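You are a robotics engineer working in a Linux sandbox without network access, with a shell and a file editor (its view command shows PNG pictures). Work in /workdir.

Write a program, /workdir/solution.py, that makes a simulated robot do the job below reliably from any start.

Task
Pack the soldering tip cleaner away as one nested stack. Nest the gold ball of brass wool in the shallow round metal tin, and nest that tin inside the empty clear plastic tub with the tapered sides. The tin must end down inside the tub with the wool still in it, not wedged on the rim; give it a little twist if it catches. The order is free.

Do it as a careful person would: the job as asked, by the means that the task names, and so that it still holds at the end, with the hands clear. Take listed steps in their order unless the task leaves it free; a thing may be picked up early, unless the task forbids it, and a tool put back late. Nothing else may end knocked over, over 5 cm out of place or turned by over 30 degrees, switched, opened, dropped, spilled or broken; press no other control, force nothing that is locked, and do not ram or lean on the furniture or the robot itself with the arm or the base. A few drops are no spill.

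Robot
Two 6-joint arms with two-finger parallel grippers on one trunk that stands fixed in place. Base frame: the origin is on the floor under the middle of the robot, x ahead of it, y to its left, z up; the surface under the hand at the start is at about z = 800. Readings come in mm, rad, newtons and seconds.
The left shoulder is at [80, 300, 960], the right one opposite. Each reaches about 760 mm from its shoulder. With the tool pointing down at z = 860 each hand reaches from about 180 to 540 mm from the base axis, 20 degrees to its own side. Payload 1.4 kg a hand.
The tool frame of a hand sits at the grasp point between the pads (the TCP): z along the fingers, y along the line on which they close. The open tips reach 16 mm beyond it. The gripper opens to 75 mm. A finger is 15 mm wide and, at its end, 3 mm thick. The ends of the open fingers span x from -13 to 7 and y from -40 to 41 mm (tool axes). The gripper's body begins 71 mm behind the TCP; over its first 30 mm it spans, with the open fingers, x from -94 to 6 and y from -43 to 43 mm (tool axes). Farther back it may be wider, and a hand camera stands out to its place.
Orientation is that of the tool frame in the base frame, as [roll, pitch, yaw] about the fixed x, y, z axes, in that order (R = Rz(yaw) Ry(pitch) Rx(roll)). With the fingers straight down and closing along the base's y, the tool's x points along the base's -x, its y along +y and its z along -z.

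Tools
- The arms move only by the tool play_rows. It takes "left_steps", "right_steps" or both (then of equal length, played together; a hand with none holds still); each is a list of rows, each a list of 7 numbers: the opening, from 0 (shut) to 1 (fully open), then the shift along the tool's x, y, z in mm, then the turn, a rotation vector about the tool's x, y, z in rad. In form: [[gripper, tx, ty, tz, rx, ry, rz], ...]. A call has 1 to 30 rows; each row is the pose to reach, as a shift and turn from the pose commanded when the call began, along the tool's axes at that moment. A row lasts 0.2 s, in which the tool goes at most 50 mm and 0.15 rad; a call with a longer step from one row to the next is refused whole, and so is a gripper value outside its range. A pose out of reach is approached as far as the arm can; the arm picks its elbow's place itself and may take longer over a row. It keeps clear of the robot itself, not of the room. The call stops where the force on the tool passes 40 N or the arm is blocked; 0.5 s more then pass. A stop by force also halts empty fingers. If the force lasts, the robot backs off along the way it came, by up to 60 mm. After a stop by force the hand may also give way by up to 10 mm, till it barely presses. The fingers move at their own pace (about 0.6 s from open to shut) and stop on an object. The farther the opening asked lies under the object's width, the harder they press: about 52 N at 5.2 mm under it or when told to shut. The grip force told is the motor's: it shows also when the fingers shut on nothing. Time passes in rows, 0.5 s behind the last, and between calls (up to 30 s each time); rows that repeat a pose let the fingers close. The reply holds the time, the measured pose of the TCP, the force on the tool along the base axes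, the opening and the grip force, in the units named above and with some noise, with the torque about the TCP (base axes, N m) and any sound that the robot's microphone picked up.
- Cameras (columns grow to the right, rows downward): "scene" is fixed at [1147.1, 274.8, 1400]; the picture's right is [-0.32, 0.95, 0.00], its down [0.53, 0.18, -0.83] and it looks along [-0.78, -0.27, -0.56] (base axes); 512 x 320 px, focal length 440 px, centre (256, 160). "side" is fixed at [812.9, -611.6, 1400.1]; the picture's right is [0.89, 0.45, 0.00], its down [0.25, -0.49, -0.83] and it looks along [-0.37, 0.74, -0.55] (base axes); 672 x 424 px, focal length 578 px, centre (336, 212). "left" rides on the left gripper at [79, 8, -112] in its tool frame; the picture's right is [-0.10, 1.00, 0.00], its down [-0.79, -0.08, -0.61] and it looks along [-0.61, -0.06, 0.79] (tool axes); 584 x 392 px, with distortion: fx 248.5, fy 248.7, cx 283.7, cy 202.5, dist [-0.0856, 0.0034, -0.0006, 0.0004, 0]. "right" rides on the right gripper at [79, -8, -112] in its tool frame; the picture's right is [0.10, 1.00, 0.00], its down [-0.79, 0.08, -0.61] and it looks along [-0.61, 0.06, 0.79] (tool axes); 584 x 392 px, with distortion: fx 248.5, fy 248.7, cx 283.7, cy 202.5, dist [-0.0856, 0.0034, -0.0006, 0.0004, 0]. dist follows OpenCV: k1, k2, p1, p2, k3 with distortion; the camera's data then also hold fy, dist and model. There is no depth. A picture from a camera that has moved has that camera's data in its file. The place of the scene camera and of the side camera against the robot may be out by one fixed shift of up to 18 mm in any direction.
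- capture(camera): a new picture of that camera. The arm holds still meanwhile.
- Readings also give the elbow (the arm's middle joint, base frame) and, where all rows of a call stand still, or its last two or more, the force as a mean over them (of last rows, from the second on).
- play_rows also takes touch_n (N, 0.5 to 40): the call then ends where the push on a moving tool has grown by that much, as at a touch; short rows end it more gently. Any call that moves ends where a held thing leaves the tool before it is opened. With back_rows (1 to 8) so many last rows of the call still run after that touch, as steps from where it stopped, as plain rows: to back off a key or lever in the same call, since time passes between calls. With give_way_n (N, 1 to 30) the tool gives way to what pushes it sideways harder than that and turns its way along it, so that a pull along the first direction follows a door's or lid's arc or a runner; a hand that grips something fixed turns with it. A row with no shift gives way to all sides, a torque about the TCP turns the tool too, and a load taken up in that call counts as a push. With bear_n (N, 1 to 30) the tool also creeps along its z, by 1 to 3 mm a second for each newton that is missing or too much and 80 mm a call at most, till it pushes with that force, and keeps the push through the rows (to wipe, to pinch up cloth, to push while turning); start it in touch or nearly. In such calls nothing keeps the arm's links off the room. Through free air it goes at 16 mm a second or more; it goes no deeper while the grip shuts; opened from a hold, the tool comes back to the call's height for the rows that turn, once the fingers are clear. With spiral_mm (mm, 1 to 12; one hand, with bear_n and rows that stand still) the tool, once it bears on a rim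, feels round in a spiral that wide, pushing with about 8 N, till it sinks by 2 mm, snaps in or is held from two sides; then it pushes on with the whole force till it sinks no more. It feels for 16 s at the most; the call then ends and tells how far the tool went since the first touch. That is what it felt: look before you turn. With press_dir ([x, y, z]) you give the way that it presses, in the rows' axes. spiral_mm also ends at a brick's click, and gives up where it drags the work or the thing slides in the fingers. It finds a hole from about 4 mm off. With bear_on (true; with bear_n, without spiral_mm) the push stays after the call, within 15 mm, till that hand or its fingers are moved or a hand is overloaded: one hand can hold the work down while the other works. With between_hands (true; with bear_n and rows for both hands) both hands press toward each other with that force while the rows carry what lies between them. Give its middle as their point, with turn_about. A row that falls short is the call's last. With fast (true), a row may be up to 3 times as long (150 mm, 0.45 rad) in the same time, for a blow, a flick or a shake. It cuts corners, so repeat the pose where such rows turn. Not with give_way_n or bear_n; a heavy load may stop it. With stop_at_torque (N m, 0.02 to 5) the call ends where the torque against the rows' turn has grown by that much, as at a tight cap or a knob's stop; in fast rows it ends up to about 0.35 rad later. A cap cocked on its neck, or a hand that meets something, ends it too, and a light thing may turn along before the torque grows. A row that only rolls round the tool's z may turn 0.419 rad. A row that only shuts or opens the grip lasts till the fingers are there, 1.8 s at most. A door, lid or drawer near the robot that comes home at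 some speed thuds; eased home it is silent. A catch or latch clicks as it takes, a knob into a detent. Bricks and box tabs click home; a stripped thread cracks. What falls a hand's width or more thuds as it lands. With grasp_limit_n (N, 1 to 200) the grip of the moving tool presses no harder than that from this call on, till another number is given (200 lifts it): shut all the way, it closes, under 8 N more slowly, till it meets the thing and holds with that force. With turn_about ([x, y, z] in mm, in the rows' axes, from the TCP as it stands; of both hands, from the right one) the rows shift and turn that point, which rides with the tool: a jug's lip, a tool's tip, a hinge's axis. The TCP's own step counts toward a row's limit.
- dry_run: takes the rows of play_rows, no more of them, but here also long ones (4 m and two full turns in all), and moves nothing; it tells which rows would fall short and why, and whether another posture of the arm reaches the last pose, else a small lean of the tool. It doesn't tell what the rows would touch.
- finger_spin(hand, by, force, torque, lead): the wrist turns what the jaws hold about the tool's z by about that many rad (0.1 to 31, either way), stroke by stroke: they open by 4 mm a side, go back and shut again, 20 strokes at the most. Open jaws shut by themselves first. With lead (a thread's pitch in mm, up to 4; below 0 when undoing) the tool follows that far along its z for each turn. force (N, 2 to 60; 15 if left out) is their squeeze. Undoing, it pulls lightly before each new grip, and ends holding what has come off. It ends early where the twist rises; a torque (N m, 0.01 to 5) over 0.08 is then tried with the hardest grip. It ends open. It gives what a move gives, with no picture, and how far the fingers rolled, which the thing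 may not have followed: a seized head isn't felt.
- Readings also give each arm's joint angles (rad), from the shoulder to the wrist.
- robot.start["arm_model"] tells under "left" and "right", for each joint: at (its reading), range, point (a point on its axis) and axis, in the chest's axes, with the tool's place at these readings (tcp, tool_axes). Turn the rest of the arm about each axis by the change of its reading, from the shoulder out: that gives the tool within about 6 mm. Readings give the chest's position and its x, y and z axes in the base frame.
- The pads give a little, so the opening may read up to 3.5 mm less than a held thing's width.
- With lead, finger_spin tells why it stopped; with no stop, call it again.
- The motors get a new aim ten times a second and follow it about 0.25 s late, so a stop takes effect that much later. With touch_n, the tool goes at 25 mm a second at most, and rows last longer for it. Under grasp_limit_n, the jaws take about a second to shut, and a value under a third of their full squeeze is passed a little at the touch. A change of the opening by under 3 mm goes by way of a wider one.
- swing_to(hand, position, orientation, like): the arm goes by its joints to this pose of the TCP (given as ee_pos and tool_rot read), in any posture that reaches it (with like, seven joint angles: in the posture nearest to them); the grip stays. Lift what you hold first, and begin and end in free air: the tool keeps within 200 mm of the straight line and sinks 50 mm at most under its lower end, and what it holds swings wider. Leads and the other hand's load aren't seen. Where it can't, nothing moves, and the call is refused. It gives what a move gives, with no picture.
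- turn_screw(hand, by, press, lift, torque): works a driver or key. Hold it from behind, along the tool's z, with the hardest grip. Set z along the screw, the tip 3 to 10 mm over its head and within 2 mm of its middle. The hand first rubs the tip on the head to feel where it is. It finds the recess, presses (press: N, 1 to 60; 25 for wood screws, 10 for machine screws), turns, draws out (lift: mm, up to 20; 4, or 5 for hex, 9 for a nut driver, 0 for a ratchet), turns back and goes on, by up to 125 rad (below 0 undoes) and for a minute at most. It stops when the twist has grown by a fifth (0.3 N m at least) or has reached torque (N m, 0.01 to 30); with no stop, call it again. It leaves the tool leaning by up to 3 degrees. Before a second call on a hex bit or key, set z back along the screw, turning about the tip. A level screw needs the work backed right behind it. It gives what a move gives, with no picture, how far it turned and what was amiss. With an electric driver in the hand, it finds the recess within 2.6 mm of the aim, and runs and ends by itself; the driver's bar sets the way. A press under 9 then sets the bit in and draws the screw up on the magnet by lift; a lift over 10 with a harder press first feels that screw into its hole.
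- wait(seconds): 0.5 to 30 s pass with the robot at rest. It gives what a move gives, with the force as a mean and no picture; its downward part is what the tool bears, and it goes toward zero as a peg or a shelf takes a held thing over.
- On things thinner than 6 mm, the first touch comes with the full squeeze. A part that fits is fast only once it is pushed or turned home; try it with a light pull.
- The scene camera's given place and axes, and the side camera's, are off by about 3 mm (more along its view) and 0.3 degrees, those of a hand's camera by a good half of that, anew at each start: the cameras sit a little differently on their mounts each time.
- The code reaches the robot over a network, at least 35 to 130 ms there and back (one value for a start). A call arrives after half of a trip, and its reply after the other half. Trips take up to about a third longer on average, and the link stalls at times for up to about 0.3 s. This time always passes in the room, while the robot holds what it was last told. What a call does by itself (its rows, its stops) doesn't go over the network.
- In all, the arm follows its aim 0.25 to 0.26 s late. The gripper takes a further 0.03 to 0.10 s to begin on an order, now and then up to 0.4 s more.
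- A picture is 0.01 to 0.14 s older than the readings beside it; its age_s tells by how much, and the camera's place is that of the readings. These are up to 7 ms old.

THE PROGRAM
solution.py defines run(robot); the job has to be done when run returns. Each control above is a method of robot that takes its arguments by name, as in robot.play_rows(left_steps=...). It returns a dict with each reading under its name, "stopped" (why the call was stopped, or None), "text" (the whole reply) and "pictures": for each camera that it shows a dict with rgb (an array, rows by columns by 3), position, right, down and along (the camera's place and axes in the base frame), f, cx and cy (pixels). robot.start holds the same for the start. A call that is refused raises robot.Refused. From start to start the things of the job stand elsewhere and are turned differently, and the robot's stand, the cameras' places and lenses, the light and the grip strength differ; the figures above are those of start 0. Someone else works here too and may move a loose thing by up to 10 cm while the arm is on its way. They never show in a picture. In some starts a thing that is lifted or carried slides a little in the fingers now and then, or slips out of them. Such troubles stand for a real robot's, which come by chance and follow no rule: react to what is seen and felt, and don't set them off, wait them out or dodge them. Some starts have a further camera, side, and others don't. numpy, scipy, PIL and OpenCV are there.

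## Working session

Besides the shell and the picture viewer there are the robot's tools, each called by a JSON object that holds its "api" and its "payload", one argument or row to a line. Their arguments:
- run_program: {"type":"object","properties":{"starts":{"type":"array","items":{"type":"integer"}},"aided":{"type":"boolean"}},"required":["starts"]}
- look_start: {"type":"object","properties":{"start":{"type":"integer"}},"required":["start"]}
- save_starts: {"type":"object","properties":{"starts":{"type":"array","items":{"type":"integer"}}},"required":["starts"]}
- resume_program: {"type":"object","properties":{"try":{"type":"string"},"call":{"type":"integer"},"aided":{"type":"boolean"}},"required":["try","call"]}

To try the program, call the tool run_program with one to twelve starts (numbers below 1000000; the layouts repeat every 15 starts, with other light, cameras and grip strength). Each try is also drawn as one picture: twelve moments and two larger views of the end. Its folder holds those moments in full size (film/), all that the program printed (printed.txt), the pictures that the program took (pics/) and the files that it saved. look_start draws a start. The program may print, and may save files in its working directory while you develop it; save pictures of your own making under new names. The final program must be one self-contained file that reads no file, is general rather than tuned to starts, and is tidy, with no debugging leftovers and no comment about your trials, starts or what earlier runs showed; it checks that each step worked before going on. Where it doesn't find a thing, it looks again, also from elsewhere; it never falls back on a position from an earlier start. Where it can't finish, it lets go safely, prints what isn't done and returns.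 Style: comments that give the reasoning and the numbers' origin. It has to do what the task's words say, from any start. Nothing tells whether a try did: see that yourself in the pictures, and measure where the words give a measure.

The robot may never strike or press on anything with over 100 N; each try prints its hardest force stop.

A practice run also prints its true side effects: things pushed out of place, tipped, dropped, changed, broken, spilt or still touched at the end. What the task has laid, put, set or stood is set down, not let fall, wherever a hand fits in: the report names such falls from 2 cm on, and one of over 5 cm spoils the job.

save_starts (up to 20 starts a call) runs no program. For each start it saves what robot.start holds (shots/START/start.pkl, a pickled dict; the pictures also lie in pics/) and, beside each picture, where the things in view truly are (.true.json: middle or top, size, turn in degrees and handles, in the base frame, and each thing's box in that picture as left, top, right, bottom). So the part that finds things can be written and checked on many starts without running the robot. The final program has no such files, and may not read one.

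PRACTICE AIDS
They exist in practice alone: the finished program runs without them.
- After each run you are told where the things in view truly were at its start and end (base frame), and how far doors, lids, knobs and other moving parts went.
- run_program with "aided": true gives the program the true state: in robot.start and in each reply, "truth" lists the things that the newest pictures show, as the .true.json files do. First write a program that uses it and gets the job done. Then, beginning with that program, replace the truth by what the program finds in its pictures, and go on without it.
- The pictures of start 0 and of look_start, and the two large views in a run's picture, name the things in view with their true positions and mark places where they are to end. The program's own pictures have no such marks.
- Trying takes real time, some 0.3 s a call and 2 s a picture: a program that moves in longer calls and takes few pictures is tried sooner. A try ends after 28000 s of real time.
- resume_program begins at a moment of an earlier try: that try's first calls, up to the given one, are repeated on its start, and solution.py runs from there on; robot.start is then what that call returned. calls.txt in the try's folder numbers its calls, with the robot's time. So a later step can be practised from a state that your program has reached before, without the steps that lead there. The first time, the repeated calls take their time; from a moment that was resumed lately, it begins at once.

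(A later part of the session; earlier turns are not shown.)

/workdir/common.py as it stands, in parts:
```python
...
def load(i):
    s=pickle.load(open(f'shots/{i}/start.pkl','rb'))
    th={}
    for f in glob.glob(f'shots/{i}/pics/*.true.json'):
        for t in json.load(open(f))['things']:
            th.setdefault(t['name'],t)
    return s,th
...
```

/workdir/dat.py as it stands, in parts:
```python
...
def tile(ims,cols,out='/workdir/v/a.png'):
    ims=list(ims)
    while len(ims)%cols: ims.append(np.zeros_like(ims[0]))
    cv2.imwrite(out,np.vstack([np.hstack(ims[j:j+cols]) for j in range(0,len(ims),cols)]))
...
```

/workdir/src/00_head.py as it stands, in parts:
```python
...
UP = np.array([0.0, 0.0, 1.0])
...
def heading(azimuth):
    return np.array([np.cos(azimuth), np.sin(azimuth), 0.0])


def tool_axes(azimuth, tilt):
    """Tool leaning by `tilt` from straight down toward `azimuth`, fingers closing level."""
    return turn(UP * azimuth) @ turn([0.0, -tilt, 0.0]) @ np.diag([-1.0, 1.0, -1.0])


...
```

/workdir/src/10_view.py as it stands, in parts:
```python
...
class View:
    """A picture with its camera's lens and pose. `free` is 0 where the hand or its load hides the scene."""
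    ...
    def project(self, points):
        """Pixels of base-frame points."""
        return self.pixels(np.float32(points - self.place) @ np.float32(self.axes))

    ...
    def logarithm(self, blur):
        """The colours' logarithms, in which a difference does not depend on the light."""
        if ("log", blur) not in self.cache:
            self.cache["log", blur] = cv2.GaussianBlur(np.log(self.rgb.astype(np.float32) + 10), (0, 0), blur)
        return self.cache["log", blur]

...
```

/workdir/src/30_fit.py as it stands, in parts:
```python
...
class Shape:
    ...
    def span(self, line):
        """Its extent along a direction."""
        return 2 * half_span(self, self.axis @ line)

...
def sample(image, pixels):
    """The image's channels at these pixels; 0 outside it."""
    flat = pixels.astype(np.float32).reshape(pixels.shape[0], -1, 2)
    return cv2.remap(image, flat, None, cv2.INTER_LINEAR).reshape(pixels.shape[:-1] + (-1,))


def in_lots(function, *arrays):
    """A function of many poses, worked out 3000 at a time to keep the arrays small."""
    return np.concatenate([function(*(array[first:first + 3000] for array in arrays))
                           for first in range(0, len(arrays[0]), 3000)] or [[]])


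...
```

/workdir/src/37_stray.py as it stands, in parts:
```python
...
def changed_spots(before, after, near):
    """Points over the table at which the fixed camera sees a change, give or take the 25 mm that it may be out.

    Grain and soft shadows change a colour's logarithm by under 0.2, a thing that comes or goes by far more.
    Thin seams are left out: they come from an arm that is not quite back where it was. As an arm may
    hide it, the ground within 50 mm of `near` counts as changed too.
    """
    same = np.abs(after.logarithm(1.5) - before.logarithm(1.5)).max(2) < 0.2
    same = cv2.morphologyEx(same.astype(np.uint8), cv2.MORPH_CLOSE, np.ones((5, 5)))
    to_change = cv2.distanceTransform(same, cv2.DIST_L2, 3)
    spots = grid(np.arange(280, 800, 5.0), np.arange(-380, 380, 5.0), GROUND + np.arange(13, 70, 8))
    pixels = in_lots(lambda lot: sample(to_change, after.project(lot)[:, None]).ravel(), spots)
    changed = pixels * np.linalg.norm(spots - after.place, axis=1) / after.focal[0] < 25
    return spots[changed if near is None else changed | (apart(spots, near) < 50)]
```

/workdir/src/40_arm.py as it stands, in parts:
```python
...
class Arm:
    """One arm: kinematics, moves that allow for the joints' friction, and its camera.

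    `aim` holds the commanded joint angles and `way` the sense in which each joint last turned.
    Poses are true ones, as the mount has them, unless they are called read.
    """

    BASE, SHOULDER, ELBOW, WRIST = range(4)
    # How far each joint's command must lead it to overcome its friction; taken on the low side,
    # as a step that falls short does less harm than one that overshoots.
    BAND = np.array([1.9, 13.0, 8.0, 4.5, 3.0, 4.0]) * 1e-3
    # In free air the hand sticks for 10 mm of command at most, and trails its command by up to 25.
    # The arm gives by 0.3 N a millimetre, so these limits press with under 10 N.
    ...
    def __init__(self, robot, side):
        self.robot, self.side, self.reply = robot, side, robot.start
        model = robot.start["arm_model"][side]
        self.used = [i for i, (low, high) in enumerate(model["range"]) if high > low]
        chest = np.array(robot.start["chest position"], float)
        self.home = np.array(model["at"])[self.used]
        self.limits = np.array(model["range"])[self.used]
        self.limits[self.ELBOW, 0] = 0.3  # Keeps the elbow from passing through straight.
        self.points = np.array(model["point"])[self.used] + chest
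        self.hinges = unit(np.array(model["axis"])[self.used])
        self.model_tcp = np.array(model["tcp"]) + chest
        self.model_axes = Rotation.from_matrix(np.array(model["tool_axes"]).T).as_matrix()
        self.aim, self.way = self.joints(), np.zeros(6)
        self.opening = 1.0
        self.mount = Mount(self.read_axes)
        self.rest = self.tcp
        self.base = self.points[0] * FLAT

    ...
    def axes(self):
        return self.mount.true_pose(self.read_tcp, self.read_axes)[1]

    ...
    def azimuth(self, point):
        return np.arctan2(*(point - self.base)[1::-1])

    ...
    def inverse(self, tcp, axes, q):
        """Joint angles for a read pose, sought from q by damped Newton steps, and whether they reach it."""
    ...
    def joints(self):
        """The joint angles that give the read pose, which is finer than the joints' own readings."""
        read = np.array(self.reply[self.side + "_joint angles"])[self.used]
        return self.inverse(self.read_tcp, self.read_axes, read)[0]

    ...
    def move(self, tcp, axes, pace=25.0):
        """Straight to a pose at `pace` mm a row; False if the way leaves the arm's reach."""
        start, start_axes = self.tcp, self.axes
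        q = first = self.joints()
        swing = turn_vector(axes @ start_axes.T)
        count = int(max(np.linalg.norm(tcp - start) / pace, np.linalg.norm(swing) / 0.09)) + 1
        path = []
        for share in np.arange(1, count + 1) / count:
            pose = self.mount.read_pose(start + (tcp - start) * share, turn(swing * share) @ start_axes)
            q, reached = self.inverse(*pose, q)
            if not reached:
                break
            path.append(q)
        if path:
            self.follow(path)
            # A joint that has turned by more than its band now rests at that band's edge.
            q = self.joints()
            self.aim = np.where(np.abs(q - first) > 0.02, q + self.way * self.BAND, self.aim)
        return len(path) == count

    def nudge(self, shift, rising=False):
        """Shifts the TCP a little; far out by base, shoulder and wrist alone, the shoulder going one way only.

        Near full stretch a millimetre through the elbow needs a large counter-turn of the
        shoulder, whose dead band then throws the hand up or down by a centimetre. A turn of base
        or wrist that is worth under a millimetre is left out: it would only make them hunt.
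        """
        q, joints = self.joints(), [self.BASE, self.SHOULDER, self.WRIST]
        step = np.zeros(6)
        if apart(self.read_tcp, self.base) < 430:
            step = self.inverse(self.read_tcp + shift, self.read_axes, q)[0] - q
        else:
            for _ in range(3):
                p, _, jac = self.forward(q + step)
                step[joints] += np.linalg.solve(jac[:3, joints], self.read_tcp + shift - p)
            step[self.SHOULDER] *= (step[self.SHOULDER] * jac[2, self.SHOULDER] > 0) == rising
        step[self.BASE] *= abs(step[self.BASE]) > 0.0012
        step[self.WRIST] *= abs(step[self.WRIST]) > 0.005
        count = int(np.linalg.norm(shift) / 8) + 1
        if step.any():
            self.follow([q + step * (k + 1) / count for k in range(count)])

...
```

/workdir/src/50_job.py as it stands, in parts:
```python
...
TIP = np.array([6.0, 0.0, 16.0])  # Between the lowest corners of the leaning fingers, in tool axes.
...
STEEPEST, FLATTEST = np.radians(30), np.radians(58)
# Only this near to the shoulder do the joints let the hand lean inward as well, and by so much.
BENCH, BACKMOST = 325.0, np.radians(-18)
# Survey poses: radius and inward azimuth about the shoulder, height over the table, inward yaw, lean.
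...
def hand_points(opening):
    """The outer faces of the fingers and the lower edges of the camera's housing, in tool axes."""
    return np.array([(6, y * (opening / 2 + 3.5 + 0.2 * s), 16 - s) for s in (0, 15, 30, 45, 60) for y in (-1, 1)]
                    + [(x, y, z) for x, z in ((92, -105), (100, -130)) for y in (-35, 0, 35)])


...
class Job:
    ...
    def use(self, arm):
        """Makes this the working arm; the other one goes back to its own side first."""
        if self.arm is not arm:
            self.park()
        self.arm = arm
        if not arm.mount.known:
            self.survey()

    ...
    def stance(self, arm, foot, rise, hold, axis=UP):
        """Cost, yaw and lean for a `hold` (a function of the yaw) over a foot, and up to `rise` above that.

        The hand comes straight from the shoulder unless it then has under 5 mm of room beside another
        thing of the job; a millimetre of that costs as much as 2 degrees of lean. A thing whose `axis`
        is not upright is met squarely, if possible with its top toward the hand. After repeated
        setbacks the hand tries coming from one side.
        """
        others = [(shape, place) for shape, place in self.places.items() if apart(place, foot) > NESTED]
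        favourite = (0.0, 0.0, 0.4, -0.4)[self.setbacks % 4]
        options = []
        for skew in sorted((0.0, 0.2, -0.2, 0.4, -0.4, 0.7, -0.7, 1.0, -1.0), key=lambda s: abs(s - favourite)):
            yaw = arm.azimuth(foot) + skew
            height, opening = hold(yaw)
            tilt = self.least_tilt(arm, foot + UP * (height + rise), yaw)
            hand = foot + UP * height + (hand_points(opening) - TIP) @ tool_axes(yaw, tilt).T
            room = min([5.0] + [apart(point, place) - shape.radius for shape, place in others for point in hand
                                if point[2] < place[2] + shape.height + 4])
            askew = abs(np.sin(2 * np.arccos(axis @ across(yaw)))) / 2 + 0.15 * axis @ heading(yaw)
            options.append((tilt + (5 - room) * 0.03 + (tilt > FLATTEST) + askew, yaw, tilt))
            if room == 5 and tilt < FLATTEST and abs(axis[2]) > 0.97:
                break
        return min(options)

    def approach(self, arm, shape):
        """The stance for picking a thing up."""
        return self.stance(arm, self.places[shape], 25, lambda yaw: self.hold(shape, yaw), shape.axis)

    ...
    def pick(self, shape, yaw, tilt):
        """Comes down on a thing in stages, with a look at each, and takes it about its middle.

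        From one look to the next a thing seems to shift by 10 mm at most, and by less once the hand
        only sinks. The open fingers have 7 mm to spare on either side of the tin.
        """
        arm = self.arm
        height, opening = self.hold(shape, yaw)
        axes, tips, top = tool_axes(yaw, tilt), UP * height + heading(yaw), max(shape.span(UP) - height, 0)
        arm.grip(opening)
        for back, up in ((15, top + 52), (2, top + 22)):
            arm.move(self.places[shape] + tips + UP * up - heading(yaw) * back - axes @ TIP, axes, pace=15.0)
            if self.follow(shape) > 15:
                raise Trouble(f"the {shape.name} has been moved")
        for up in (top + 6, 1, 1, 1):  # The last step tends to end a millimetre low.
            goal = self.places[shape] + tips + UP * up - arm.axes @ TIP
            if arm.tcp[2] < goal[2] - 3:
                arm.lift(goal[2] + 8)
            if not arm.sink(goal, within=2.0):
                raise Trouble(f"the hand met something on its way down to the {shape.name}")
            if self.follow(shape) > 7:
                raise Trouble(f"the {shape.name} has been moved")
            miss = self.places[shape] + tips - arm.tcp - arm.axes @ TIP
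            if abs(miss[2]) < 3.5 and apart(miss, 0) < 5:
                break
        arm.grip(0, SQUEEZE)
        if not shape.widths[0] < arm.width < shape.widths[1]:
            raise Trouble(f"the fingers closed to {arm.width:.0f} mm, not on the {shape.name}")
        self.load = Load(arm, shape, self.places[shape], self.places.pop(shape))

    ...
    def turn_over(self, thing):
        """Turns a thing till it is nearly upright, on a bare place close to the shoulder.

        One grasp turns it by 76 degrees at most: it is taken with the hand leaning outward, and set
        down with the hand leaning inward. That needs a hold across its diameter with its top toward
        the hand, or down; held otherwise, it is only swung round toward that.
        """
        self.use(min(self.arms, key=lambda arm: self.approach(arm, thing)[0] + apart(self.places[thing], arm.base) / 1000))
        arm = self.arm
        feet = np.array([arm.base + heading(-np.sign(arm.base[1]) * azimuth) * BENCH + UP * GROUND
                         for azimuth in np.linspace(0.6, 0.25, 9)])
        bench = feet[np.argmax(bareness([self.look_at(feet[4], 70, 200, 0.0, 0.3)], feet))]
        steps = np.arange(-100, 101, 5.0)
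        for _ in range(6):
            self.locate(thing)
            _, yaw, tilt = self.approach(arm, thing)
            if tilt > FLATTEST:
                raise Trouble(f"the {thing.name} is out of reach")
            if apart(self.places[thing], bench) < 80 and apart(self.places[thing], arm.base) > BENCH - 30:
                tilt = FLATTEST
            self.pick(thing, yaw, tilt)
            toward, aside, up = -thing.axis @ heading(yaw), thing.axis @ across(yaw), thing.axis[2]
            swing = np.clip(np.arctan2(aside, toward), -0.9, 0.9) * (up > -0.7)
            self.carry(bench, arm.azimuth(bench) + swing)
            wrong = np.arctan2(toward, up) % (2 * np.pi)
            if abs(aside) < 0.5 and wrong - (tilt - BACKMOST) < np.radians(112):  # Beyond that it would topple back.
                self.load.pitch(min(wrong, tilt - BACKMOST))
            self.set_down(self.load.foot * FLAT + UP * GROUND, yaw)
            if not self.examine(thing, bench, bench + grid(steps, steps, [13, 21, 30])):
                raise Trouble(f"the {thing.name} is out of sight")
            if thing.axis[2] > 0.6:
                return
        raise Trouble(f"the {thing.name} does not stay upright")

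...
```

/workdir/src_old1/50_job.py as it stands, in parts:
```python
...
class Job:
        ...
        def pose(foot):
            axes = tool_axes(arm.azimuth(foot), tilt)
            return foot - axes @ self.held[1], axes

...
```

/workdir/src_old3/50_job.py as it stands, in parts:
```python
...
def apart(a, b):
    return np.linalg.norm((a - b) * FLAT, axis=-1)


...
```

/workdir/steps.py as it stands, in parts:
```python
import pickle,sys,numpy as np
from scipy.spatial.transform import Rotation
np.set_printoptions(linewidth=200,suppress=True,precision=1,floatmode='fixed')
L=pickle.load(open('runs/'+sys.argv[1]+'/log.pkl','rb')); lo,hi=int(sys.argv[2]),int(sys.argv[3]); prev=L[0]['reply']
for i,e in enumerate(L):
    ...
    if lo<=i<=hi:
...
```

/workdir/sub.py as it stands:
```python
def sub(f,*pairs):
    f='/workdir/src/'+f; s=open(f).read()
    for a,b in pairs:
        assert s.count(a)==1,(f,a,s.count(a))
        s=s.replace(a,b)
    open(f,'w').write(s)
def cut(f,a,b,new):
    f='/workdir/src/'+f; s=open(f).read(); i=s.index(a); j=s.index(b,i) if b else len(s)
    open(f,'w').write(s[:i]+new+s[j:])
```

{"api": "resume_program", "payload": {
  "try": "027_start47",
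  "call": 34,
  "aided": true
}}

```text
start 47: the program ran to its end; ended at 995 s after 479 calls; force stops 1, the hardest at 50 N; side effects: brass wool tipped; picture: runs/038_start47/film.png
truly, at the start (base frame, mm): brass wool middle [687.0, -185.0, 813.0], turned 178.0 degrees; tip cleaner tin middle [630.0, -50.0, 812.0], turned -90.0 degrees; plastic tub middle [642.0, 73.0, 824.0], turned -137.0 degrees; rechargeable battery middle [510.0, 298.0, 828.0], turned -38.0 degrees; rechargeable battery middle [508.0, 276.0, 828.0], turned -15.0 degrees; rechargeable battery middle [511.0, 319.0, 828.0], turned -61.0 degrees; rechargeable battery middle [513.0, 341.0, 828.0], turned -84.0 degrees; cross-head terminal screw middle [523.0, -306.0, 828.0], turned to 0.0 degrees (shut 0.0, open 340.0); battery rack middle [512.0, 330.0, 808.0], turned -94.0 degrees; slotted terminal screw middle [527.0, -274.0, 828.0], turned to 0.0 degrees (shut 0.0, open 340.0); rechargeable battery middle [514.0, 362.0, 828.0], turned -107.0 degrees; terminal block middle [525.0, -290.0, 813.0], turned -97.0 degrees; rechargeable battery middle [516.0, 384.0, 828.0], turned -130.0 degrees; cleaning brush middle [515.0, -430.0, 817.0], turned -78.0 degrees; repair form pad middle [529.0, 176.0, 803.0], turned -97.0 degrees; radio board middle [535.0, -165.0, 809.0], turned -114.0 degrees
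truly, at the end (base frame, mm): brass wool middle [384.0, -216.0, 825.0], turned 81.0 degrees; tip cleaner tin middle [630.0, -50.0, 812.0], turned -90.0 degrees; plastic tub middle [642.0, 73.0, 824.0], turned -137.0 degrees; rechargeable battery middle [510.0, 298.0, 828.0], turned -38.0 degrees; rechargeable battery middle [508.0, 276.0, 828.0], turned -15.0 degrees; rechargeable battery middle [511.0, 319.0, 828.0], turned -61.0 degrees; rechargeable battery middle [513.0, 341.0, 828.0], turned -84.0 degrees; battery rack middle [512.0, 330.0, 808.0], turned -94.0 degrees; slotted terminal screw middle [527.0, -274.0, 828.0], turned to 0.0 degrees (shut 0.0, open 340.0); rechargeable battery middle [514.0, 362.0, 828.0], turned -107.0 degrees; terminal block middle [525.0, -290.0, 813.0], turned -97.0 degrees; rechargeable battery middle [516.0, 384.0, 828.0], turned -130.0 degrees; cleaning brush middle [515.0, -430.0, 817.0], turned -78.0 degrees; repair form pad middle [529.0, 176.0, 803.0], turned -97.0 degrees; radio board middle [534.0, -165.0, 809.0], turned -112.0 degrees; sponge middle [512.0, 480.0, 816.0]
truly, parts that move: cross-head terminal screw turns from 0 (shut) to 340 (open) degrees: 0 at the start, 0 to 0 on the way, 0 at the end; slotted terminal screw turns from 0 (shut) to 340 (open) degrees: 0 at the start, 0 to 0 on the way, 0 at the end; pouch zip slides from 0 (shut) to 110 (open) mm: 0 at the start, 0 to 0 on the way, 0 at the end; tool drawer slides from 0 (shut) to 300 (open) mm: 0 at the start, 0 to 0 on the way, 0 at the end
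T: resumed
T: the right arm was stopped: stopped in row 2 (right hand): the force on
T: the fallen wool has been moved
T: the fingers closed to 0 mm, not on the fallen wool
T: the fallen wool has been moved
Not done: the wool, tin and tub are not one stack, as the fallen wool has been moved.
```

{"api": "resume_program", "payload": {
  "try": "028_start16",
  "call": 108,
  "aided": true
}}

```text
start 16: the program ran to its end; ended at 1262 s after 585 calls; force stops 0; side effects: flux tin tipped; flux tin was pushed out of place; picture: runs/039_start16/film.png
truly, at the start (base frame, mm): brass wool middle [650.0, -60.0, 813.0], turned -90.0 degrees; tip cleaner tin middle [612.0, 38.0, 812.0], turned 103.0 degrees; plastic tub middle [642.0, 173.0, 824.0], turned -137.0 degrees; cleaning brush middle [515.0, -330.0, 817.0], turned -78.0 degrees; rechargeable battery middle [508.0, 376.0, 828.0], turned -15.0 degrees; repair form pad middle [529.0, 276.0, 803.0], turned -97.0 degrees; rechargeable battery middle [510.0, 398.0, 828.0], turned -38.0 degrees; cross-head terminal screw middle [523.0, -206.0, 828.0], turned to 0.0 degrees (shut 0.0, open 340.0); rechargeable battery middle [511.0, 419.0, 828.0], turned -61.0 degrees; terminal block middle [525.0, -190.0, 813.0], turned -97.0 degrees; slotted terminal screw middle [527.0, -174.0, 828.0], turned to 0.0 degrees (shut 0.0, open 340.0); battery rack middle [512.0, 430.0, 808.0], turned -94.0 degrees; rechargeable battery middle [513.0, 441.0, 828.0], turned -84.0 degrees; rechargeable battery middle [514.0, 462.0, 828.0], turned -107.0 degrees; lid middle [610.0, -300.0, 847.0], turned -120.0 degrees; flux jar middle [610.0, -300.0, 825.0], turned -120.0 degrees
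truly, at the end (base frame, mm): brass wool middle [377.0, 217.0, 813.0], turned -144.0 degrees; tip cleaner tin middle [503.0, 120.0, 812.0], turned -103.0 degrees; plastic tub middle [642.0, 173.0, 824.0], turned -137.0 degrees; cleaning brush middle [514.0, -330.0, 817.0], turned -77.0 degrees; rechargeable battery middle [508.0, 376.0, 828.0], turned -15.0 degrees; flux jar middle [345.0, -169.0, 824.0], turned -58.0 degrees; lid middle [365.0, -161.0, 824.0], turned -58.0 degrees; repair form pad middle [529.0, 276.0, 803.0], turned -97.0 degrees; rechargeable battery middle [510.0, 398.0, 828.0], turned -38.0 degrees; cross-head terminal screw middle [523.0, -206.0, 828.0], turned to 0.0 degrees (shut 0.0, open 340.0); rechargeable battery middle [511.0, 419.0, 828.0], turned -61.0 degrees; terminal block middle [525.0, -190.0, 813.0], turned -97.0 degrees; battery rack middle [512.0, 430.0, 808.0], turned -94.0 degrees; rechargeable battery middle [513.0, 441.0, 828.0], turned -84.0 degrees; slotted terminal screw middle [527.0, -174.0, 828.0], turned to 0.0 degrees (shut 0.0, open 340.0); rechargeable battery middle [514.0, 462.0, 828.0], turned -107.0 degrees
truly, parts that move: cross-head terminal screw turns from 0 (shut) to 340 (open) degrees: 0 at the start, 0 to 0 on the way, 0 at the end; slotted terminal screw turns from 0 (shut) to 340 (open) degrees: 0 at the start, 0 to 0 on the way, 0 at the end; pouch zip slides from 0 (shut) to 110 (open) mm: 0 at the start, 0 to 0 on the way, 0 at the end; tool pouch lid turns from 0 (shut) to 160 (open) degrees: -0 at the start, -0 to -0 on the way, -0 at the end; bit case lid turns from 0 (shut) to 150 (open) degrees: -0 at the start, -0 to -0 on the way, -0 at the end; spares drawer slides from 0 (shut) to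 300 (open) mm: 0 at the start, 0 to 0 on the way, 0 at the end; tool drawer slides from 0 (shut) to 300 (open) mm: 0 at the start, 0 to 0 on the way, 0 at the end
T: resumed
T: the fallen tin had to be put right
T: the fallen wool has been moved
T: the fingers closed to 0 mm, not on the fallen wool
T: the fingers closed to 0 mm, not on the fallen wool
Not done: the wool, tin and tub are not one stack, as the fingers closed to 0 mm, not on the fallen wool.
```

```bash
cd /workdir && sed -i 's/ 037_start47:128//' odd.txt; grep -v "match\|search\|aimed\|mount\|sunk" runs/039_start16/notes.txt | cut -c1-130 | head -120
```

```text
1 TROUBLE  resumed ool608,47,813/180 tin608,48,817/180 tub642,173,824/0
22 STOCK ['wool', 'tin', 'tub']
26 FIND seek tin* 40441 0.24 [5. 0. 1.] tilt 179 az -20
34 FIND examine tin* 5256 0.24 [-2.  0.  3.] tilt 177 az -106
38    fit locate tin* [-0. -1.  1.] tilt 179 az -88 0.24
41    fit pick tin* [ 1. -4.  1.] tilt 178 az -78 0.26
43    fit pick tin* [ 1. -3.  0.] tilt 178 az -59 0.26
50    fit pick tin* [ 1. -4.  0.] tilt 179 az -37 0.25
58    fit pick tin* [-2. -2.  2.] tilt 179 az 158 0.27
59 PICKED tin* left tilt 43 skew 0.0 tips up 7.2 fwd 1.9 lat -0.4 w 59.1 ool608,47,813/180 tin608,47,817/180 tub642,173,824/0
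76 SET DOWN ool606,48,813/180 tin367,206,812/180 tub642,173,824/0
84 FIND examine tin* 4923 0.26 [-6.  4.  6.] tilt 180 az 122
86    fit locate tin* [-4.  3.  2.] tilt 178 az 144 0.29
89    fit pick tin* [ 0. -0. -1.] tilt 180 az -97 0.23
91    fit pick tin* [ 2. -0. -1.] tilt 180 az -34 0.20
97    fit pick tin* [ 1. -1. -0.] tilt 179 az 46 0.17
103    fit pick tin* [ 2.  0. -1.] tilt 179 az 169 0.22
104 PICKED tin* left tilt 58 skew 0.0 tips up 13.4 fwd -0.8 lat 0.4 w 58.8 ool606,48,813/180 tin367,206,813/180 tub642,173,824/0
108 PITCH 76 [-2.  1. -1.] tilt 105 az 163 ool606,48,813/180 tin376,204,864/105 tub642,173,824/0
118 SET DOWN ool606,48,813/180 tin422,179,812/0 tub642,173,824/0
126 FIND examine tin* 4923 0.25 [-10.   5.   6.] tilt 1 az 16
128    fit locate tin* [-5.  3.  3.] tilt 1 az -45 0.29
131    fit pick tin* [-2.  1.  2.] tilt 0 az -57 0.36
133    fit pick tin* [-2.  1.  2.] tilt 0 az -85 0.36
139    fit pick tin* [-2.  1.  1.] tilt 0 az -137 0.34
146    fit pick tin* [-2.  1.  1.] tilt 0 az 174 0.33
147 PICKED tin* left tilt 30 skew 0.0 tips up 12.3 fwd 1.7 lat 0.6 w 58.5 ool606,48,813/180 tin422,179,813/0 tub642,173,824/0
170 SET DOWN ool606,48,813/180 tin503,120,812/0 tub642,173,824/0
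170 TROUBLE work the fallen tin had to be put right ool606,48,813/180 tin503,120,812/0 tub642,173,824/0
192 STOCK ['wool', 'tin', 'tub']
196 FIND seek wool* 46644 0.32 [   8. -349.   27.] tilt 180 az -117
205 FIND examine wool* 14384 0.31 [   3. -351.   29.] tilt 178 az -127
209    fit locate wool* [   3. -353.   28.] tilt 178 az -135 0.32
212    fit pick wool* [   4. -349.   30.] tilt 178 az -103 0.33
214    fit pick wool* [   5. -346.   29.] tilt 178 az -123 0.31
221    fit pick wool* [   6. -346.   28.] tilt 178 az -112 0.27
228    fit pick wool* [   6. -345.   28.] tilt 178 az -135 0.22
229 PICKED wool* right tilt 34 skew 0.4 tips up 14.0 fwd -0.9 lat 1.1 w 47.3 ool606,48,813/180 tin503,120,812/0 tub642,173,824/0
242 SET DOWN ool606,48,813/180 tin503,120,812/0 tub642,173,824/0
250 FIND examine wool* 4923 0.28 [-241. -214.   29.] tilt 180 az -65
252    fit locate wool* [-241. -216.   29.] tilt 178 az -112 0.32
255    fit pick wool* [-242. -213.   30.] tilt 178 az -138 0.29
257    fit pick wool* [-242. -210.   29.] tilt 177 az -147 0.24
263    fit pick wool* [-241. -210.   29.] tilt 179 az -165 0.21
269    fit pick wool* [-239. -209.   26.] tilt 179 az 175 0.25
271    fit pick wool* [-239. -207.   26.] tilt 179 az -158 0.22
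272 PICKED wool* right tilt 58 skew 0.4 tips up 16.0 fwd 0.9 lat -1.7 w 47.3 ool606,48,813/180 tin503,120,812/0 tub642,173,824/0
276 PITCH 76 [-247. -212.   48.] tilt 105 az -155 ool606,48,813/180 tin503,120,812/0 tub642,173,824/0
294 SET DOWN ool606,48,813/180 tin503,120,812/0 tub642,173,824/0
302 FIND examine wool* 4923 0.25 [-249. -216.   15.] tilt 91 az -153
306    fit locate wool* [-249. -214.   15.] tilt 91 az -152 0.24
313    fit locate wool* [-259. -212.    8.] tilt 90 az -152 0.14
313 TROUBLE pick the fallen wool has been moved ool606,48,813/180 tin503,120,812/0 tub642,173,824/0
334 STOCK ['wool', 'tin', 'tub']
338 FIND seek wool* 48937 0.22 [-4.  2.  1.] tilt 178 az -18
346 FIND examine wool* 8189 0.25 [-4.  3.  3.] tilt 179 az 29
350    fit locate wool* [-4.  1.  1.] tilt 179 az -5 0.27
353    fit pick wool* [-2. -4. -0.] tilt 179 az -113 0.31
355    fit pick wool* [-3. -6. -0.] tilt 179 az -129 0.32
362    fit pick wool* [-3. -5.  0.] tilt 180 az -161 0.27
368    fit pick wool* [-2. -3.  0.] tilt 179 az 27 0.23
369 PICKED wool* left tilt 43 skew -0.4 tips up 13.8 fwd 2.9 lat -1.2 w 48.2 ool605,48,813/179 tin503,120,812/0 tub642,173,824/0
385 SET DOWN ool377,218,813/180 tin503,120,812/0 tub642,173,824/0
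393 FIND examine wool* 4923 0.24 [-8.  4.  4.] tilt 179 az -163
395    fit locate wool* [-7.  3.  1.] tilt 178 az -154 0.23
398    fit pick wool* [-5. -1. -0.] tilt 179 az -169 0.25
400    fit pick wool* [-4. -3. -1.] tilt 179 az 172 0.20
406    fit pick wool* [-1. -6.  0.] tilt 178 az 130 0.27
412    fit pick wool* [ 2. -6. -2.] tilt 179 az 116 0.29
413 PICKED wool* left tilt 58 skew -0.4 tips up 17.8 fwd -0.8 lat -0.8 w 46.8 ool377,218,813/179 tin503,120,812/0 tub642,173,824/0
417 PITCH 76 [-1.  3. -3.] tilt 104 az 166 ool376,215,865/108 tin503,120,812/0 tub642,173,824/0
428 SET DOWN ool387,218,825/85 tin503,120,812/0 tub642,173,824/0
436 FIND examine wool* 4923 0.23 [-8.  4.  2.] tilt 88 az 176
461 TROUBLE pick the fingers closed to 0 mm, not on the fallen wool ool436,266,825/85 tin503,120,812/0 tub642,173,824/0
484 STOCK ['wool', 'tin', 'tub']
488 FIND seek wool* 53366 0.16 [5. 2. 1.] tilt 88 az 138
496 FIND examine wool* 6741 0.32 [-8.  3.  5.] tilt 88 az 128
500    fit locate wool* [-6.  3.  3.] tilt 88 az 129 0.35
522 PICKED wool* left tilt 58 skew -0.7 tips up 21.5 fwd 0.9 lat 0.1 w 49.0 ool436,265,825/84 tin503,120,812/0 tub642,173,824/0
526 PITCH 76 [-2.  3. 10.] tilt 14 az 149 ool378,217,863/10 tin503,120,812/0 tub642,173,824/0
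543 SET DOWN ool377,218,813/0 tin503,120,812/0 tub642,173,824/0
551 FIND examine wool* 4923 0.24 [-8.  3.  7.] tilt 2 az 67
557    fit locate wool* [ 3.  2. 19.] tilt 3 az 70 0.21
560    fit pick wool* [ 5.  1. 19.] tilt 2 az 40 0.19
562    fit pick wool* [ 6.  2. 19.] tilt 2 az 87 0.17
569    fit pick wool* [ 4.  1. 21.] tilt 3 az 116 0.15
575    fit pick wool* [ 3.  3. 19.] tilt 1 az 49 0.15
576 TROUBLE pick the fingers closed to 0 mm, not on the fallen wool ool377,217,813/0 tin503,120,812/0 tub642,173,824/0
585 END ool377,217,813/0 tin503,120,812/0 tub642,173,824/0
```

```bash
cd /workdir && grep -v "match\|search\|aimed\|mount\|sunk" runs/038_start47/notes.txt | cut -c1-130 | head -70
```

```text
1 TROUBLE  resumed ool614,-143,813/180 tin630,-50,812/0 tub642,73,824/0
25 STOCK ['wool', 'tin', 'tub']
29 FIND seek wool* 8113 0.18 [ 6. -1.  1.] tilt 178 az -41
38 FIND examine wool* 5736 0.21 [ 9.  0. -3.] tilt 178 az 17
42    fit locate wool* [12. -3. -4.] tilt 178 az -10 0.25
45    fit pick wool* [10. -2. -4.] tilt 177 az 3 0.27
47    fit pick wool* [ 9.  0. -3.] tilt 177 az -27 0.25
55    fit pick wool* [ 9.  2. -2.] tilt 177 az -23 0.24
61    fit pick wool* [ 7.  1. -1.] tilt 178 az -34 0.21
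62 PICKED wool* right tilt 35 skew -0.0 tips up 10.8 fwd 1.7 lat 0.3 w 48.6 ool615,-144,813/179 tin630,-50,812/0 tub642,73,824/0
79 SET DOWN ool348,-169,813/180 tin630,-50,812/0 tub642,73,824/0
87 FIND examine wool* 4923 0.19 [10.  5. -5.] tilt 177 az 3
89    fit locate wool* [10.  4. -3.] tilt 178 az -8 0.23
92    fit pick wool* [10.  5. -0.] tilt 177 az -21 0.19
94    fit pick wool* [8. 3. 1.] tilt 178 az -16 0.15
105    fit pick wool* [7. 4. 4.] tilt 180 az -145 0.21
113    fit pick wool* [2. 1. 2.] tilt 179 az 116 0.36
117    fit pick wool* [2. 2. 2.] tilt 179 az 151 0.31
120 TROUBLE pick the right arm was stopped: stopped in row 2 (right hand): the force on the tool passed its ool348,-169,813/180 ti
143 STOCK ['wool', 'tin', 'tub']
147 FIND seek wool* 9350 0.15 [385.   0.  15.] tilt 74 az 111
156 FIND examine wool* 3011 0.07 [359.  24.  16.] tilt 88 az -134
164 FIND examine wool* 3916 0.18 [ 7.  6. -7.] tilt 177 az -27
168    fit locate wool* [ 7.  6. -6.] tilt 178 az -22 0.22
171    fit pick wool* [ 9.  0. -2.] tilt 177 az -41 0.16
173    fit pick wool* [ 6.  0. -0.] tilt 178 az -69 0.16
178    fit pick wool* [ 4. -1.  1.] tilt 178 az -48 0.21
185    fit pick wool* [ 5. -0.  1.] tilt 178 az -13 0.28
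186 PICKED wool* right tilt 58 skew 0.4 tips up 12.7 fwd -1.1 lat 0.3 w 47.9 ool349,-169,813/180 tin630,-50,812/0 tub642,73,824/0
190 PITCH 76 [-1.  1.  1.] tilt 106 az -142 ool331,-117,865/105 tin630,-50,812/0 tub642,73,824/0
201 SET DOWN ool348,-123,824/85 tin630,-50,812/0 tub642,73,824/0
209 FIND examine wool* 4923 0.20 [-5. -1.  0.] tilt 89 az -149
235 TROUBLE pick the fallen wool has been moved ool348,-123,824/85 tin630,-50,812/0 tub642,73,824/0
257 STOCK ['wool', 'tin', 'tub']
261 FIND seek wool* 9607 0.14 [385. -25.   9.] tilt 61 az 134
270 FIND examine wool* 3023 0.07 [371.  13.   6.] tilt 92 az -41
278 FIND examine wool* 4198 0.20 [-2. -1. -0.] tilt 90 az -167
282    fit locate wool* [-3.  0. -2.] tilt 90 az -167 0.18
285    fit pick wool* [-8. -1. -4.] tilt 90 az -169 0.18
287    fit pick wool* [-1.  0. -8.] tilt 88 az -167 0.18
294    fit pick wool* [ 5. -2. -7.] tilt 90 az -167 0.19
310 TROUBLE pick the fingers closed to 0 mm, not on the fallen wool ool311,-169,813/180 tin630,-50,812/0 tub642,73,824/0
333 STOCK ['wool', 'tin', 'tub']
337 FIND seek wool* 10498 0.13 [391.  63.  15.] tilt 82 az 118
346 FIND examine wool* 2949 0.06 [399.  51.  12.] tilt 91 az -50
354 FIND examine wool* 3927 0.21 [ 6.  5. -1.] tilt 178 az 8
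358    fit locate wool* [ 6.  4. -1.] tilt 179 az -7 0.23
361    fit pick wool* [ 4.  4. -1.] tilt 179 az 26 0.25
363    fit pick wool* [3. 4. 0.] tilt 179 az 123 0.24
369    fit pick wool* [ 4.  4. -0.] tilt 179 az -61 0.23
375    fit pick wool* [ 6.  4. -1.] tilt 179 az -29 0.21
376 PICKED wool* right tilt 30 skew -0.0 tips up 14.9 fwd -0.6 lat 0.5 w 48.6 ool311,-170,813/179 tin630,-50,812/0 tub642,73,824/0
392 SET DOWN ool368,-222,813/180 tin630,-50,812/0 tub642,73,824/0
400 FIND examine wool* 4923 0.20 [ 7.  3. -4.] tilt 179 az -10
402    fit locate wool* [ 8.  2. -3.] tilt 179 az -22 0.26
405    fit pick wool* [6. 2. 0.] tilt 178 az -9 0.16
407    fit pick wool* [-0.  0.  2.] tilt 180 az -76 0.17
412    fit pick wool* [1. 1. 5.] tilt 180 az -21 0.25
418    fit pick wool* [2. 2. 2.] tilt 179 az -154 0.29
421    fit pick wool* [2. 1. 2.] tilt 179 az -156 0.29
422 PICKED wool* right tilt 58 skew -0.0 tips up 11.8 fwd -0.2 lat -0.3 w 49.3 ool368,-223,813/180 tin630,-50,812/0 tub642,73,824/
426 PITCH 76 [-1.  1. -2.] tilt 106 az -165 ool377,-223,872/105 tin630,-50,812/0 tub642,73,824/0
438 SET DOWN ool384,-216,825/85 tin630,-50,812/0 tub642,73,824/0
446 FIND examine wool* 4923 0.21 [ 9.  2. -2.] tilt 90 az -176
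448    fit locate wool* [10. -0. -4.] tilt 88 az -174 0.27
472 TROUBLE pick the fallen wool has been moved ool384,-216,825/85 tin630,-50,812/0 tub642,73,824/0
479 END ool384,-216,825/85 tin630,-50,812/0 tub642,73,824/0
```

```bash
cd /workdir && python3 steps.py 038_start47 95 121; cat > t54.py <<'E'
from dat import *
import json
L=pickle.load(open('runs/039_start16/log.pkl','rb'))
S=[e['reply']['pictures']['scene'] for e in L if e['name']=='capture' and e['kw']['camera']=='scene']
cam=json.load(open('runs/028_start16/pics/000_scene.json')); cam['rgb']=cv2.imread('runs/028_start16/pics/000_scene.png')[...,::-1]
a,b=View(cam),View(S[1])
d=np.abs(b.logarithm(1.5)-a.logarithm(1.5)).max(2)
same=cv2.morphologyEx((d<0.2).astype(np.uint8),cv2.MORPH_CLOSE,np.ones((5,5)))
print(a.place,b.place,a.axes-b.axes)
tile([a.rgb[...,::-1],b.rgb[...,::-1],np.dstack([np.clip(d*600,0,255).astype(np.uint8)]*3),np.dstack([255-255*same]*3)],2)
E
python3 t54.py
```

```text
95 pick 2 cmd [ 0.0 -2.6 -4.9] got [ 0.6 -1.5 -5.4] z 861.5 F [0.5 1.3 1.7] w 74.5
96 pick 2 cmd [-0.4  0.0 -3.3] got [ 0.7 -0.2 -1.9] z 859.6 F [-0.1  0.8  3.0] w 74.5
97 pick 2 cmd [-1.0 -1.8 -2.5] got [-2.1 -1.9 -3.8] z 855.8 F [ 0.9  1.2 -3.7] w 74.5
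98 pick 2 cmd [ 0.8  2.9 -2.0] got [-0.5  2.7 -1.6] z 854.2 F [-1.2 -0.9  2.0] w 74.5
99 pick 2 cmd [ 9.0 -1.7  5.0] got [ 5.7 -1.4  1.1] z 855.3 F [-3.2  0.1 -0.5] w 74.5
100 pick 2 cmd [-5.3 -1.3 -4.2] got [ 0.7 -0.8  1.0] z 856.3 F [0.3 1.0 2.1] w 74.5
101 pick 2 cmd [-2.5  0.9 -2.0] got [-2.7  0.4 -2.3] z 854.0 F [ 0.1 -0.4  2.5] w 74.5
102 pick 2 cmd [1.4 0.9 8.6] got [-0.5  0.4  4.4] z 858.4 F [ 1.8 -0.7 -2.5] w 74.5
103 pick 2 cmd [-1.3  0.6  0.3] got [0.2 0.7 2.2] z 860.6 F [ 2.6 -0.2 -1.8] w 74.5
104 pick 2 cmd [-1.4 -0.0  0.4] got [-1.0 -0.6  2.3] z 862.9 F [ 0.6 -1.7  3.6] w 74.5
106 pick 2 cmd [-2.4  1.5 -5.7] got [-2.9  1.2 -5.6] z 857.3 F [ 0.9 -1.1  0.9] w 74.5
107 pick 2 cmd [ 0.1  0.6 -4.8] got [ 0.4  0.7 -4.8] z 852.5 F [ 0.8 -2.6  2.6] w 74.5
108 pick 2 cmd [-0.2 -0.0 -4.8] got [-0.9  0.2 -5.3] z 847.2 F [-0.4 -0.0  2.6] w 74.5
109 pick 2 cmd [ 0.6  0.7 -4.6] got [ 0.7  0.7 -4.6] z 842.6 F [0.0 0.3 3.8] w 74.5
110 pick 2 cmd [ 0.0 -2.1 -2.8] got [ 0.2 -0.3 -3.0] z 839.6 F [-0.1  1.2  1.7] w 74.5
111 pick 2 cmd [-0.1 -0.4 -1.9] got [ 0.4 -0.9 -1.5] z 838.1 F [-0.3  0.9  3.0] w 74.5
112 pick 2 cmd [-0.4  0.4 -1.9] got [-0.8  0.2 -2.0] z 836.1 F [0.3 0.6 3.5] w 74.5
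114 pick 2 cmd [-3.1 -1.1 -1.9] got [-3.3 -0.3 -2.0] z 834.1 F [-0.0  1.9  4.0] w 74.5
115 pick 2 cmd [ 3.1  0.9 11.2] got [2.5 0.4 8.6] z 842.7 F [ 1.9  0.2 -3.1] w 74.5
116 pick 2 cmd [-3.0 -0.7 -0.0] got [-2.9 -0.6  1.1] z 843.8 F [ 2.0 -0.5 -0.9] w 74.5
118 pick 2 cmd [-1.1  1.6 -2.7] got [-0.9  0.8 -0.8] z 843.0 F [-0.1 -0.7  3.5] w 74.5
119 pick 2 cmd [-1.0  0.7 -3.7] got [-0.2  0.5 -1.0] z 842.0 F [-4.9 -0.4 16.9] w 74.5
120 pick 2 cmd [-0.8  0.3 -3.3] got [-0.9 -0.1  1.3] z 843.3 F [-1.2  0.1  1.8] w 74.5
121 let_go 3 cmd [0.0 0.0 0.0] got [ 0.1 -0.0  0.1] z 843.4 F [-1.3 -0.2  1.9] w 74.5
[ 528.6 -609.3 1485.9] [ 528.6 -609.3 1485.9] [[0. 0. 0.]
 [0. 0. 0.]
 [0. 0. 0.]]
```

View /workdir/v/a.png

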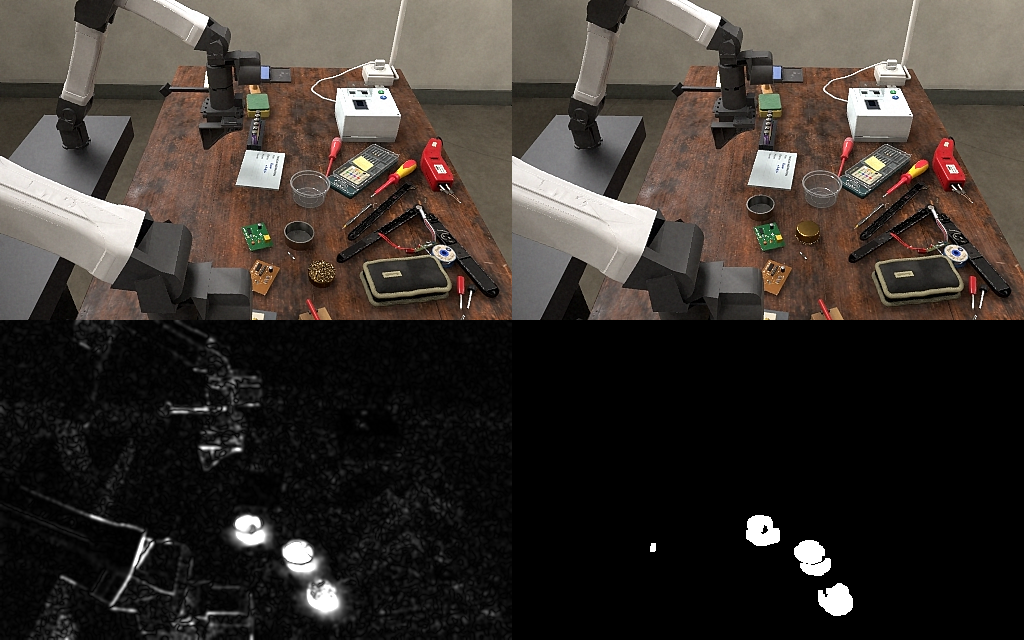

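```bash
cd /workdir && cat > t55.py <<'E'
from dat import *
L=pickle.load(open('runs/038_start47/log.pkl','rb'))
class Rb: start=L[0]['reply']
a=Arm(Rb,'right'); a.mount.error=[e['error'] for e in L[:118] if 'error' in e][-1]
for i in list(range(93,122)):
    if L[i]['name']!='play_rows': continue
    a.reply=L[i]['reply']; P=a.tcp+hand_points(75)@a.axes.T
    print(i,'lean %.1f'%np.degrees(np.arccos(-a.axes[2,2])),'tips %.0f house %.0f'%(P[:2,2].min(),P[10:,2].min()),np.round(a.joints(),2).tolist(),a.reply['right_force'],a.reply['right_torque'])
print(L[120]['reply']['stopped'])
a=Arm(Rb,'right')
for r in (300,310,320,330,340):
    out=[]
    for h in (15,30,45,60):
        ok=[]
        for t in range(-34,70,2):
            ax=tool_axes(0.45,np.radians(t)); q,re=a.inverse(a.base+heading(0.45)*r+UP*(800+h)-ax@TIP,ax,a.home)
            if re: ok.append(t)
        out.append((ok[0],ok[-1]))
    print(r,out)
E
python3 t55.py
```

```text
93 lean 58.1 tips 848 house 839 [0.43, -0.22, 2.89, -0.57, 1.54, -0.04] [-0.5, -0.7, 2.5] [-0.07, 0.01, -0.02]
95 lean 57.6 tips 843 house 835 [0.42, -0.18, 2.89, -0.6, 1.54, -0.04] [-0.2, 1.4, 1.7] [-0.05, 0.06, -0.03]
96 lean 57.8 tips 841 house 832 [0.43, -0.17, 2.89, -0.62, 1.54, -0.05] [-0.5, 0.7, 3.0] [-0.03, 0.11, -0.01]
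97 lean 57.8 tips 837 house 828 [0.42, -0.15, 2.91, -0.65, 1.55, -0.05] [0.3, 1.5, -3.7] [0.03, -0.08, -0.07]
98 lean 57.6 tips 835 house 827 [0.44, -0.14, 2.91, -0.65, 1.56, -0.05] [-0.7, -1.3, 2.0] [-0.03, 0.05, 0.04]
99 lean 58.4 tips 836 house 826 [0.43, -0.12, 2.9, -0.69, 1.56, -0.05] [-2.9, -1.3, -0.5] [-0.01, 0.01, 0.01]
100 lean 59.1 tips 837 house 825 [0.43, -0.11, 2.91, -0.71, 1.56, -0.05] [-0.2, 1.0, 2.1] [0.01, 0.08, -0.02]
101 lean 58.8 tips 835 house 824 [0.43, -0.11, 2.92, -0.71, 1.56, -0.05] [0.3, -0.3, 2.5] [0.0, 0.07, -0.05]
102 lean 59.9 tips 839 house 826 [0.43, -0.14, 2.93, -0.72, 1.56, -0.05] [1.9, 0.2, -2.5] [-0.03, 0.02, -0.01]
103 lean 60.3 tips 841 house 827 [0.44, -0.15, 2.93, -0.72, 1.56, -0.05] [2.4, 1.0, -1.8] [-0.01, 0.01, 0.05]
104 lean 60.8 tips 844 house 828 [0.44, -0.16, 2.94, -0.72, 1.57, -0.05] [1.3, -1.2, 3.6] [-0.04, 0.12, 0.08]
106 lean 60.5 tips 838 house 823 [0.44, -0.14, 2.95, -0.75, 1.57, -0.05] [1.3, -0.6, 0.9] [0.01, 0.02, 0.02]
107 lean 60.5 tips 833 house 818 [0.45, -0.1, 2.96, -0.8, 1.58, -0.05] [1.9, -2.0, 2.6] [-0.06, 0.03, 0.03]
108 lean 60.4 tips 828 house 813 [0.45, -0.06, 2.97, -0.85, 1.58, -0.05] [-0.3, -0.2, 2.6] [-0.03, 0.03, 0.08]
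109 lean 60.4 tips 823 house 808 [0.45, -0.02, 2.97, -0.89, 1.58, -0.04] [-0.1, 0.3, 3.8] [-0.13, 0.04, -0.03]
110 lean 60.6 tips 820 house 805 [0.45, 0.01, 2.98, -0.93, 1.58, -0.04] [-0.6, 1.0, 1.7] [-0.02, 0.05, -0.06]
111 lean 60.5 tips 819 house 804 [0.45, 0.02, 2.98, -0.94, 1.57, -0.04] [-0.7, 0.7, 3.0] [0.02, 0.08, -0.04]
112 lean 60.5 tips 817 house 802 [0.45, 0.04, 2.98, -0.96, 1.57, -0.04] [0.0, 0.7, 3.5] [-0.05, 0.02, -0.02]
114 lean 60.4 tips 815 house 800 [0.45, 0.05, 3.0, -0.98, 1.57, -0.04] [-0.9, 1.7, 4.0] [-0.23, 0.46, -0.11]
115 lean 62.2 tips 824 house 804 [0.45, 0.01, 3.0, -0.99, 1.58, -0.04] [1.6, 1.0, -3.1] [-0.02, -0.03, 0.0]
116 lean 62.5 tips 825 house 805 [0.45, -0.0, 3.01, -0.99, 1.58, -0.05] [2.0, 0.4, -0.9] [0.04, 0.04, 0.02]
118 lean 63.0 tips 824 house 803 [0.45, 0.01, 3.02, -1.02, 1.58, -0.05] [0.2, -0.7, 3.5] [0.02, 0.1, 0.01]
119 lean 63.6 tips 823 house 800 [0.46, 0.04, 3.04, -1.07, 1.59, -0.04] [-4.2, -2.6, 16.9] [-1.45, 3.23, 0.11]
120 lean 64.0 tips 824 house 800 [0.46, 0.04, 3.04, -1.08, 1.59, -0.05] [-1.1, -0.5, 1.8] [-0.17, 0.28, -0.01]
121 lean 64.0 tips 824 house 800 [0.46, 0.03, 3.04, -1.08, 1.59, -0.05] [-1.1, -0.8, 1.9] [-0.07, 0.18, 0.06]
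stopped in row 2 (right hand): the force on the tool passed its limit at 50 N (the readings are from after the stop); the commanded pose is now the measured one
300 [(-32, 60), (-30, 60), (-28, 62), (-26, 64)]
310 [(-30, 62), (-28, 64), (-26, 64), (-24, 66)]
320 [(-28, 66), (-26, 66), (-26, 68), (-24, 68)]
330 [(-26, 68), (-26, 68), (-24, 68), (-22, 68)]
340 [(-24, 68), (-24, 68), (-22, 68), (-20, 68)]
```

```bash
cd /workdir && python3 - <<'E'
from sub import *
sub('37_stray.py',('''    to_change = cv2.distanceTransform(same, cv2.DIST_L2, 3)
''','''    nearness = 1 / (1 + cv2.distanceTransform(same, cv2.DIST_L2, 3))
'''),
('''    pixels = in_lots(lambda lot: sample(to_change, after.project(lot)[:, None]).ravel(), spots)
    changed = pixels * np.linalg.norm(spots - after.place, axis=1) / after.focal[0] < 25
''','''    changed = in_lots(lambda lot: sample(nearness, after.project(lot)[:, None]).ravel(), spots)
    changed = changed * after.focal[0] / np.linalg.norm(spots - after.place, axis=1) > 1 / 27
'''),
('''As an arm may
    hide it, the ground within 50 mm of `near` counts as changed too.''','''As it may be
    hidden or out of the picture, the ground within 60 mm of `near` counts as changed too.'''),
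('apart(spots, near) < 50','apart(spots, near) < 60'))
sub('40_arm.py',
('''        self.opening = 1.0
''','''        self.opening, self.attitude = 1.0, self.read_axes
'''),
('''            path.append(q)
''','''            path.append(q)
            self.attitude = pose[1]
'''),
('self.inverse(self.read_tcp + shift, self.read_axes, q)','self.inverse(self.read_tcp + shift, self.attitude, q)'),
('''    `aim` holds the commanded joint angles and `way` the sense in which each joint last turned.
    Poses are true ones, as the mount has them, unless they are called read.''','''    `aim` holds the commanded joint angles, `way` the sense in which each joint last turned and `attitude`
    the read axes last asked for. Poses are true ones, as the mount has them, unless they are called read.'''))
sub('50_job.py',
('''# Only this near to the shoulder do the joints let the hand lean inward as well, and by so much.
BENCH, BACKMOST = 325.0, np.radians(-18)''','''# Only this near to the shoulder do the joints let the hand lean inward as well, and by so much.
BENCH, OUTWARD, INWARD = 320.0, np.radians(52), np.radians(24)'''),
('tilt = FLATTEST\n','tilt = OUTWARD\n'),
('wrong - (tilt - BACKMOST) <','wrong - tilt - INWARD <'),('min(wrong, tilt - BACKMOST)','min(wrong, tilt + INWARD)'),
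('''self.use(min(self.arms, key=lambda arm: self.approach(arm, thing)[0] + apart(self.places[thing], arm.base) / 1000))''',
'''self.use(min(self.arms, key=lambda arm: self.approach(arm, thing)))'''),
('''        options = []
''','''        astray = 3 * max(0.0, abs(arm.azimuth(foot)) - 0.85)
        options = []
'''),
('(tilt > FLATTEST) + askew, yaw','(tilt > FLATTEST) + askew + astray, yaw'),
('''if possible with its top toward the hand. After repeated
        setbacks the hand tries coming from one side.''','''if possible with its top toward the hand. Far round from
        where it surveys, an arm's calibration holds less well. After repeated setbacks the hand
        tries coming from one side.'''),
('''        axes, tips, top = tool_axes(yaw, tilt), UP * height + heading(yaw), max(shape.span(UP) - height, 0)
''','''        axes, top = tool_axes(yaw, tilt), max(shape.span(UP) - height, 0)
        tips = UP * height + heading(yaw) * (9 - 8 * abs(shape.axis[2]))  # On its side, the pads must lie about its middle.
'''))
E
python3 mkres.py $(cat odd.txt)
```

```text
(no output)
```

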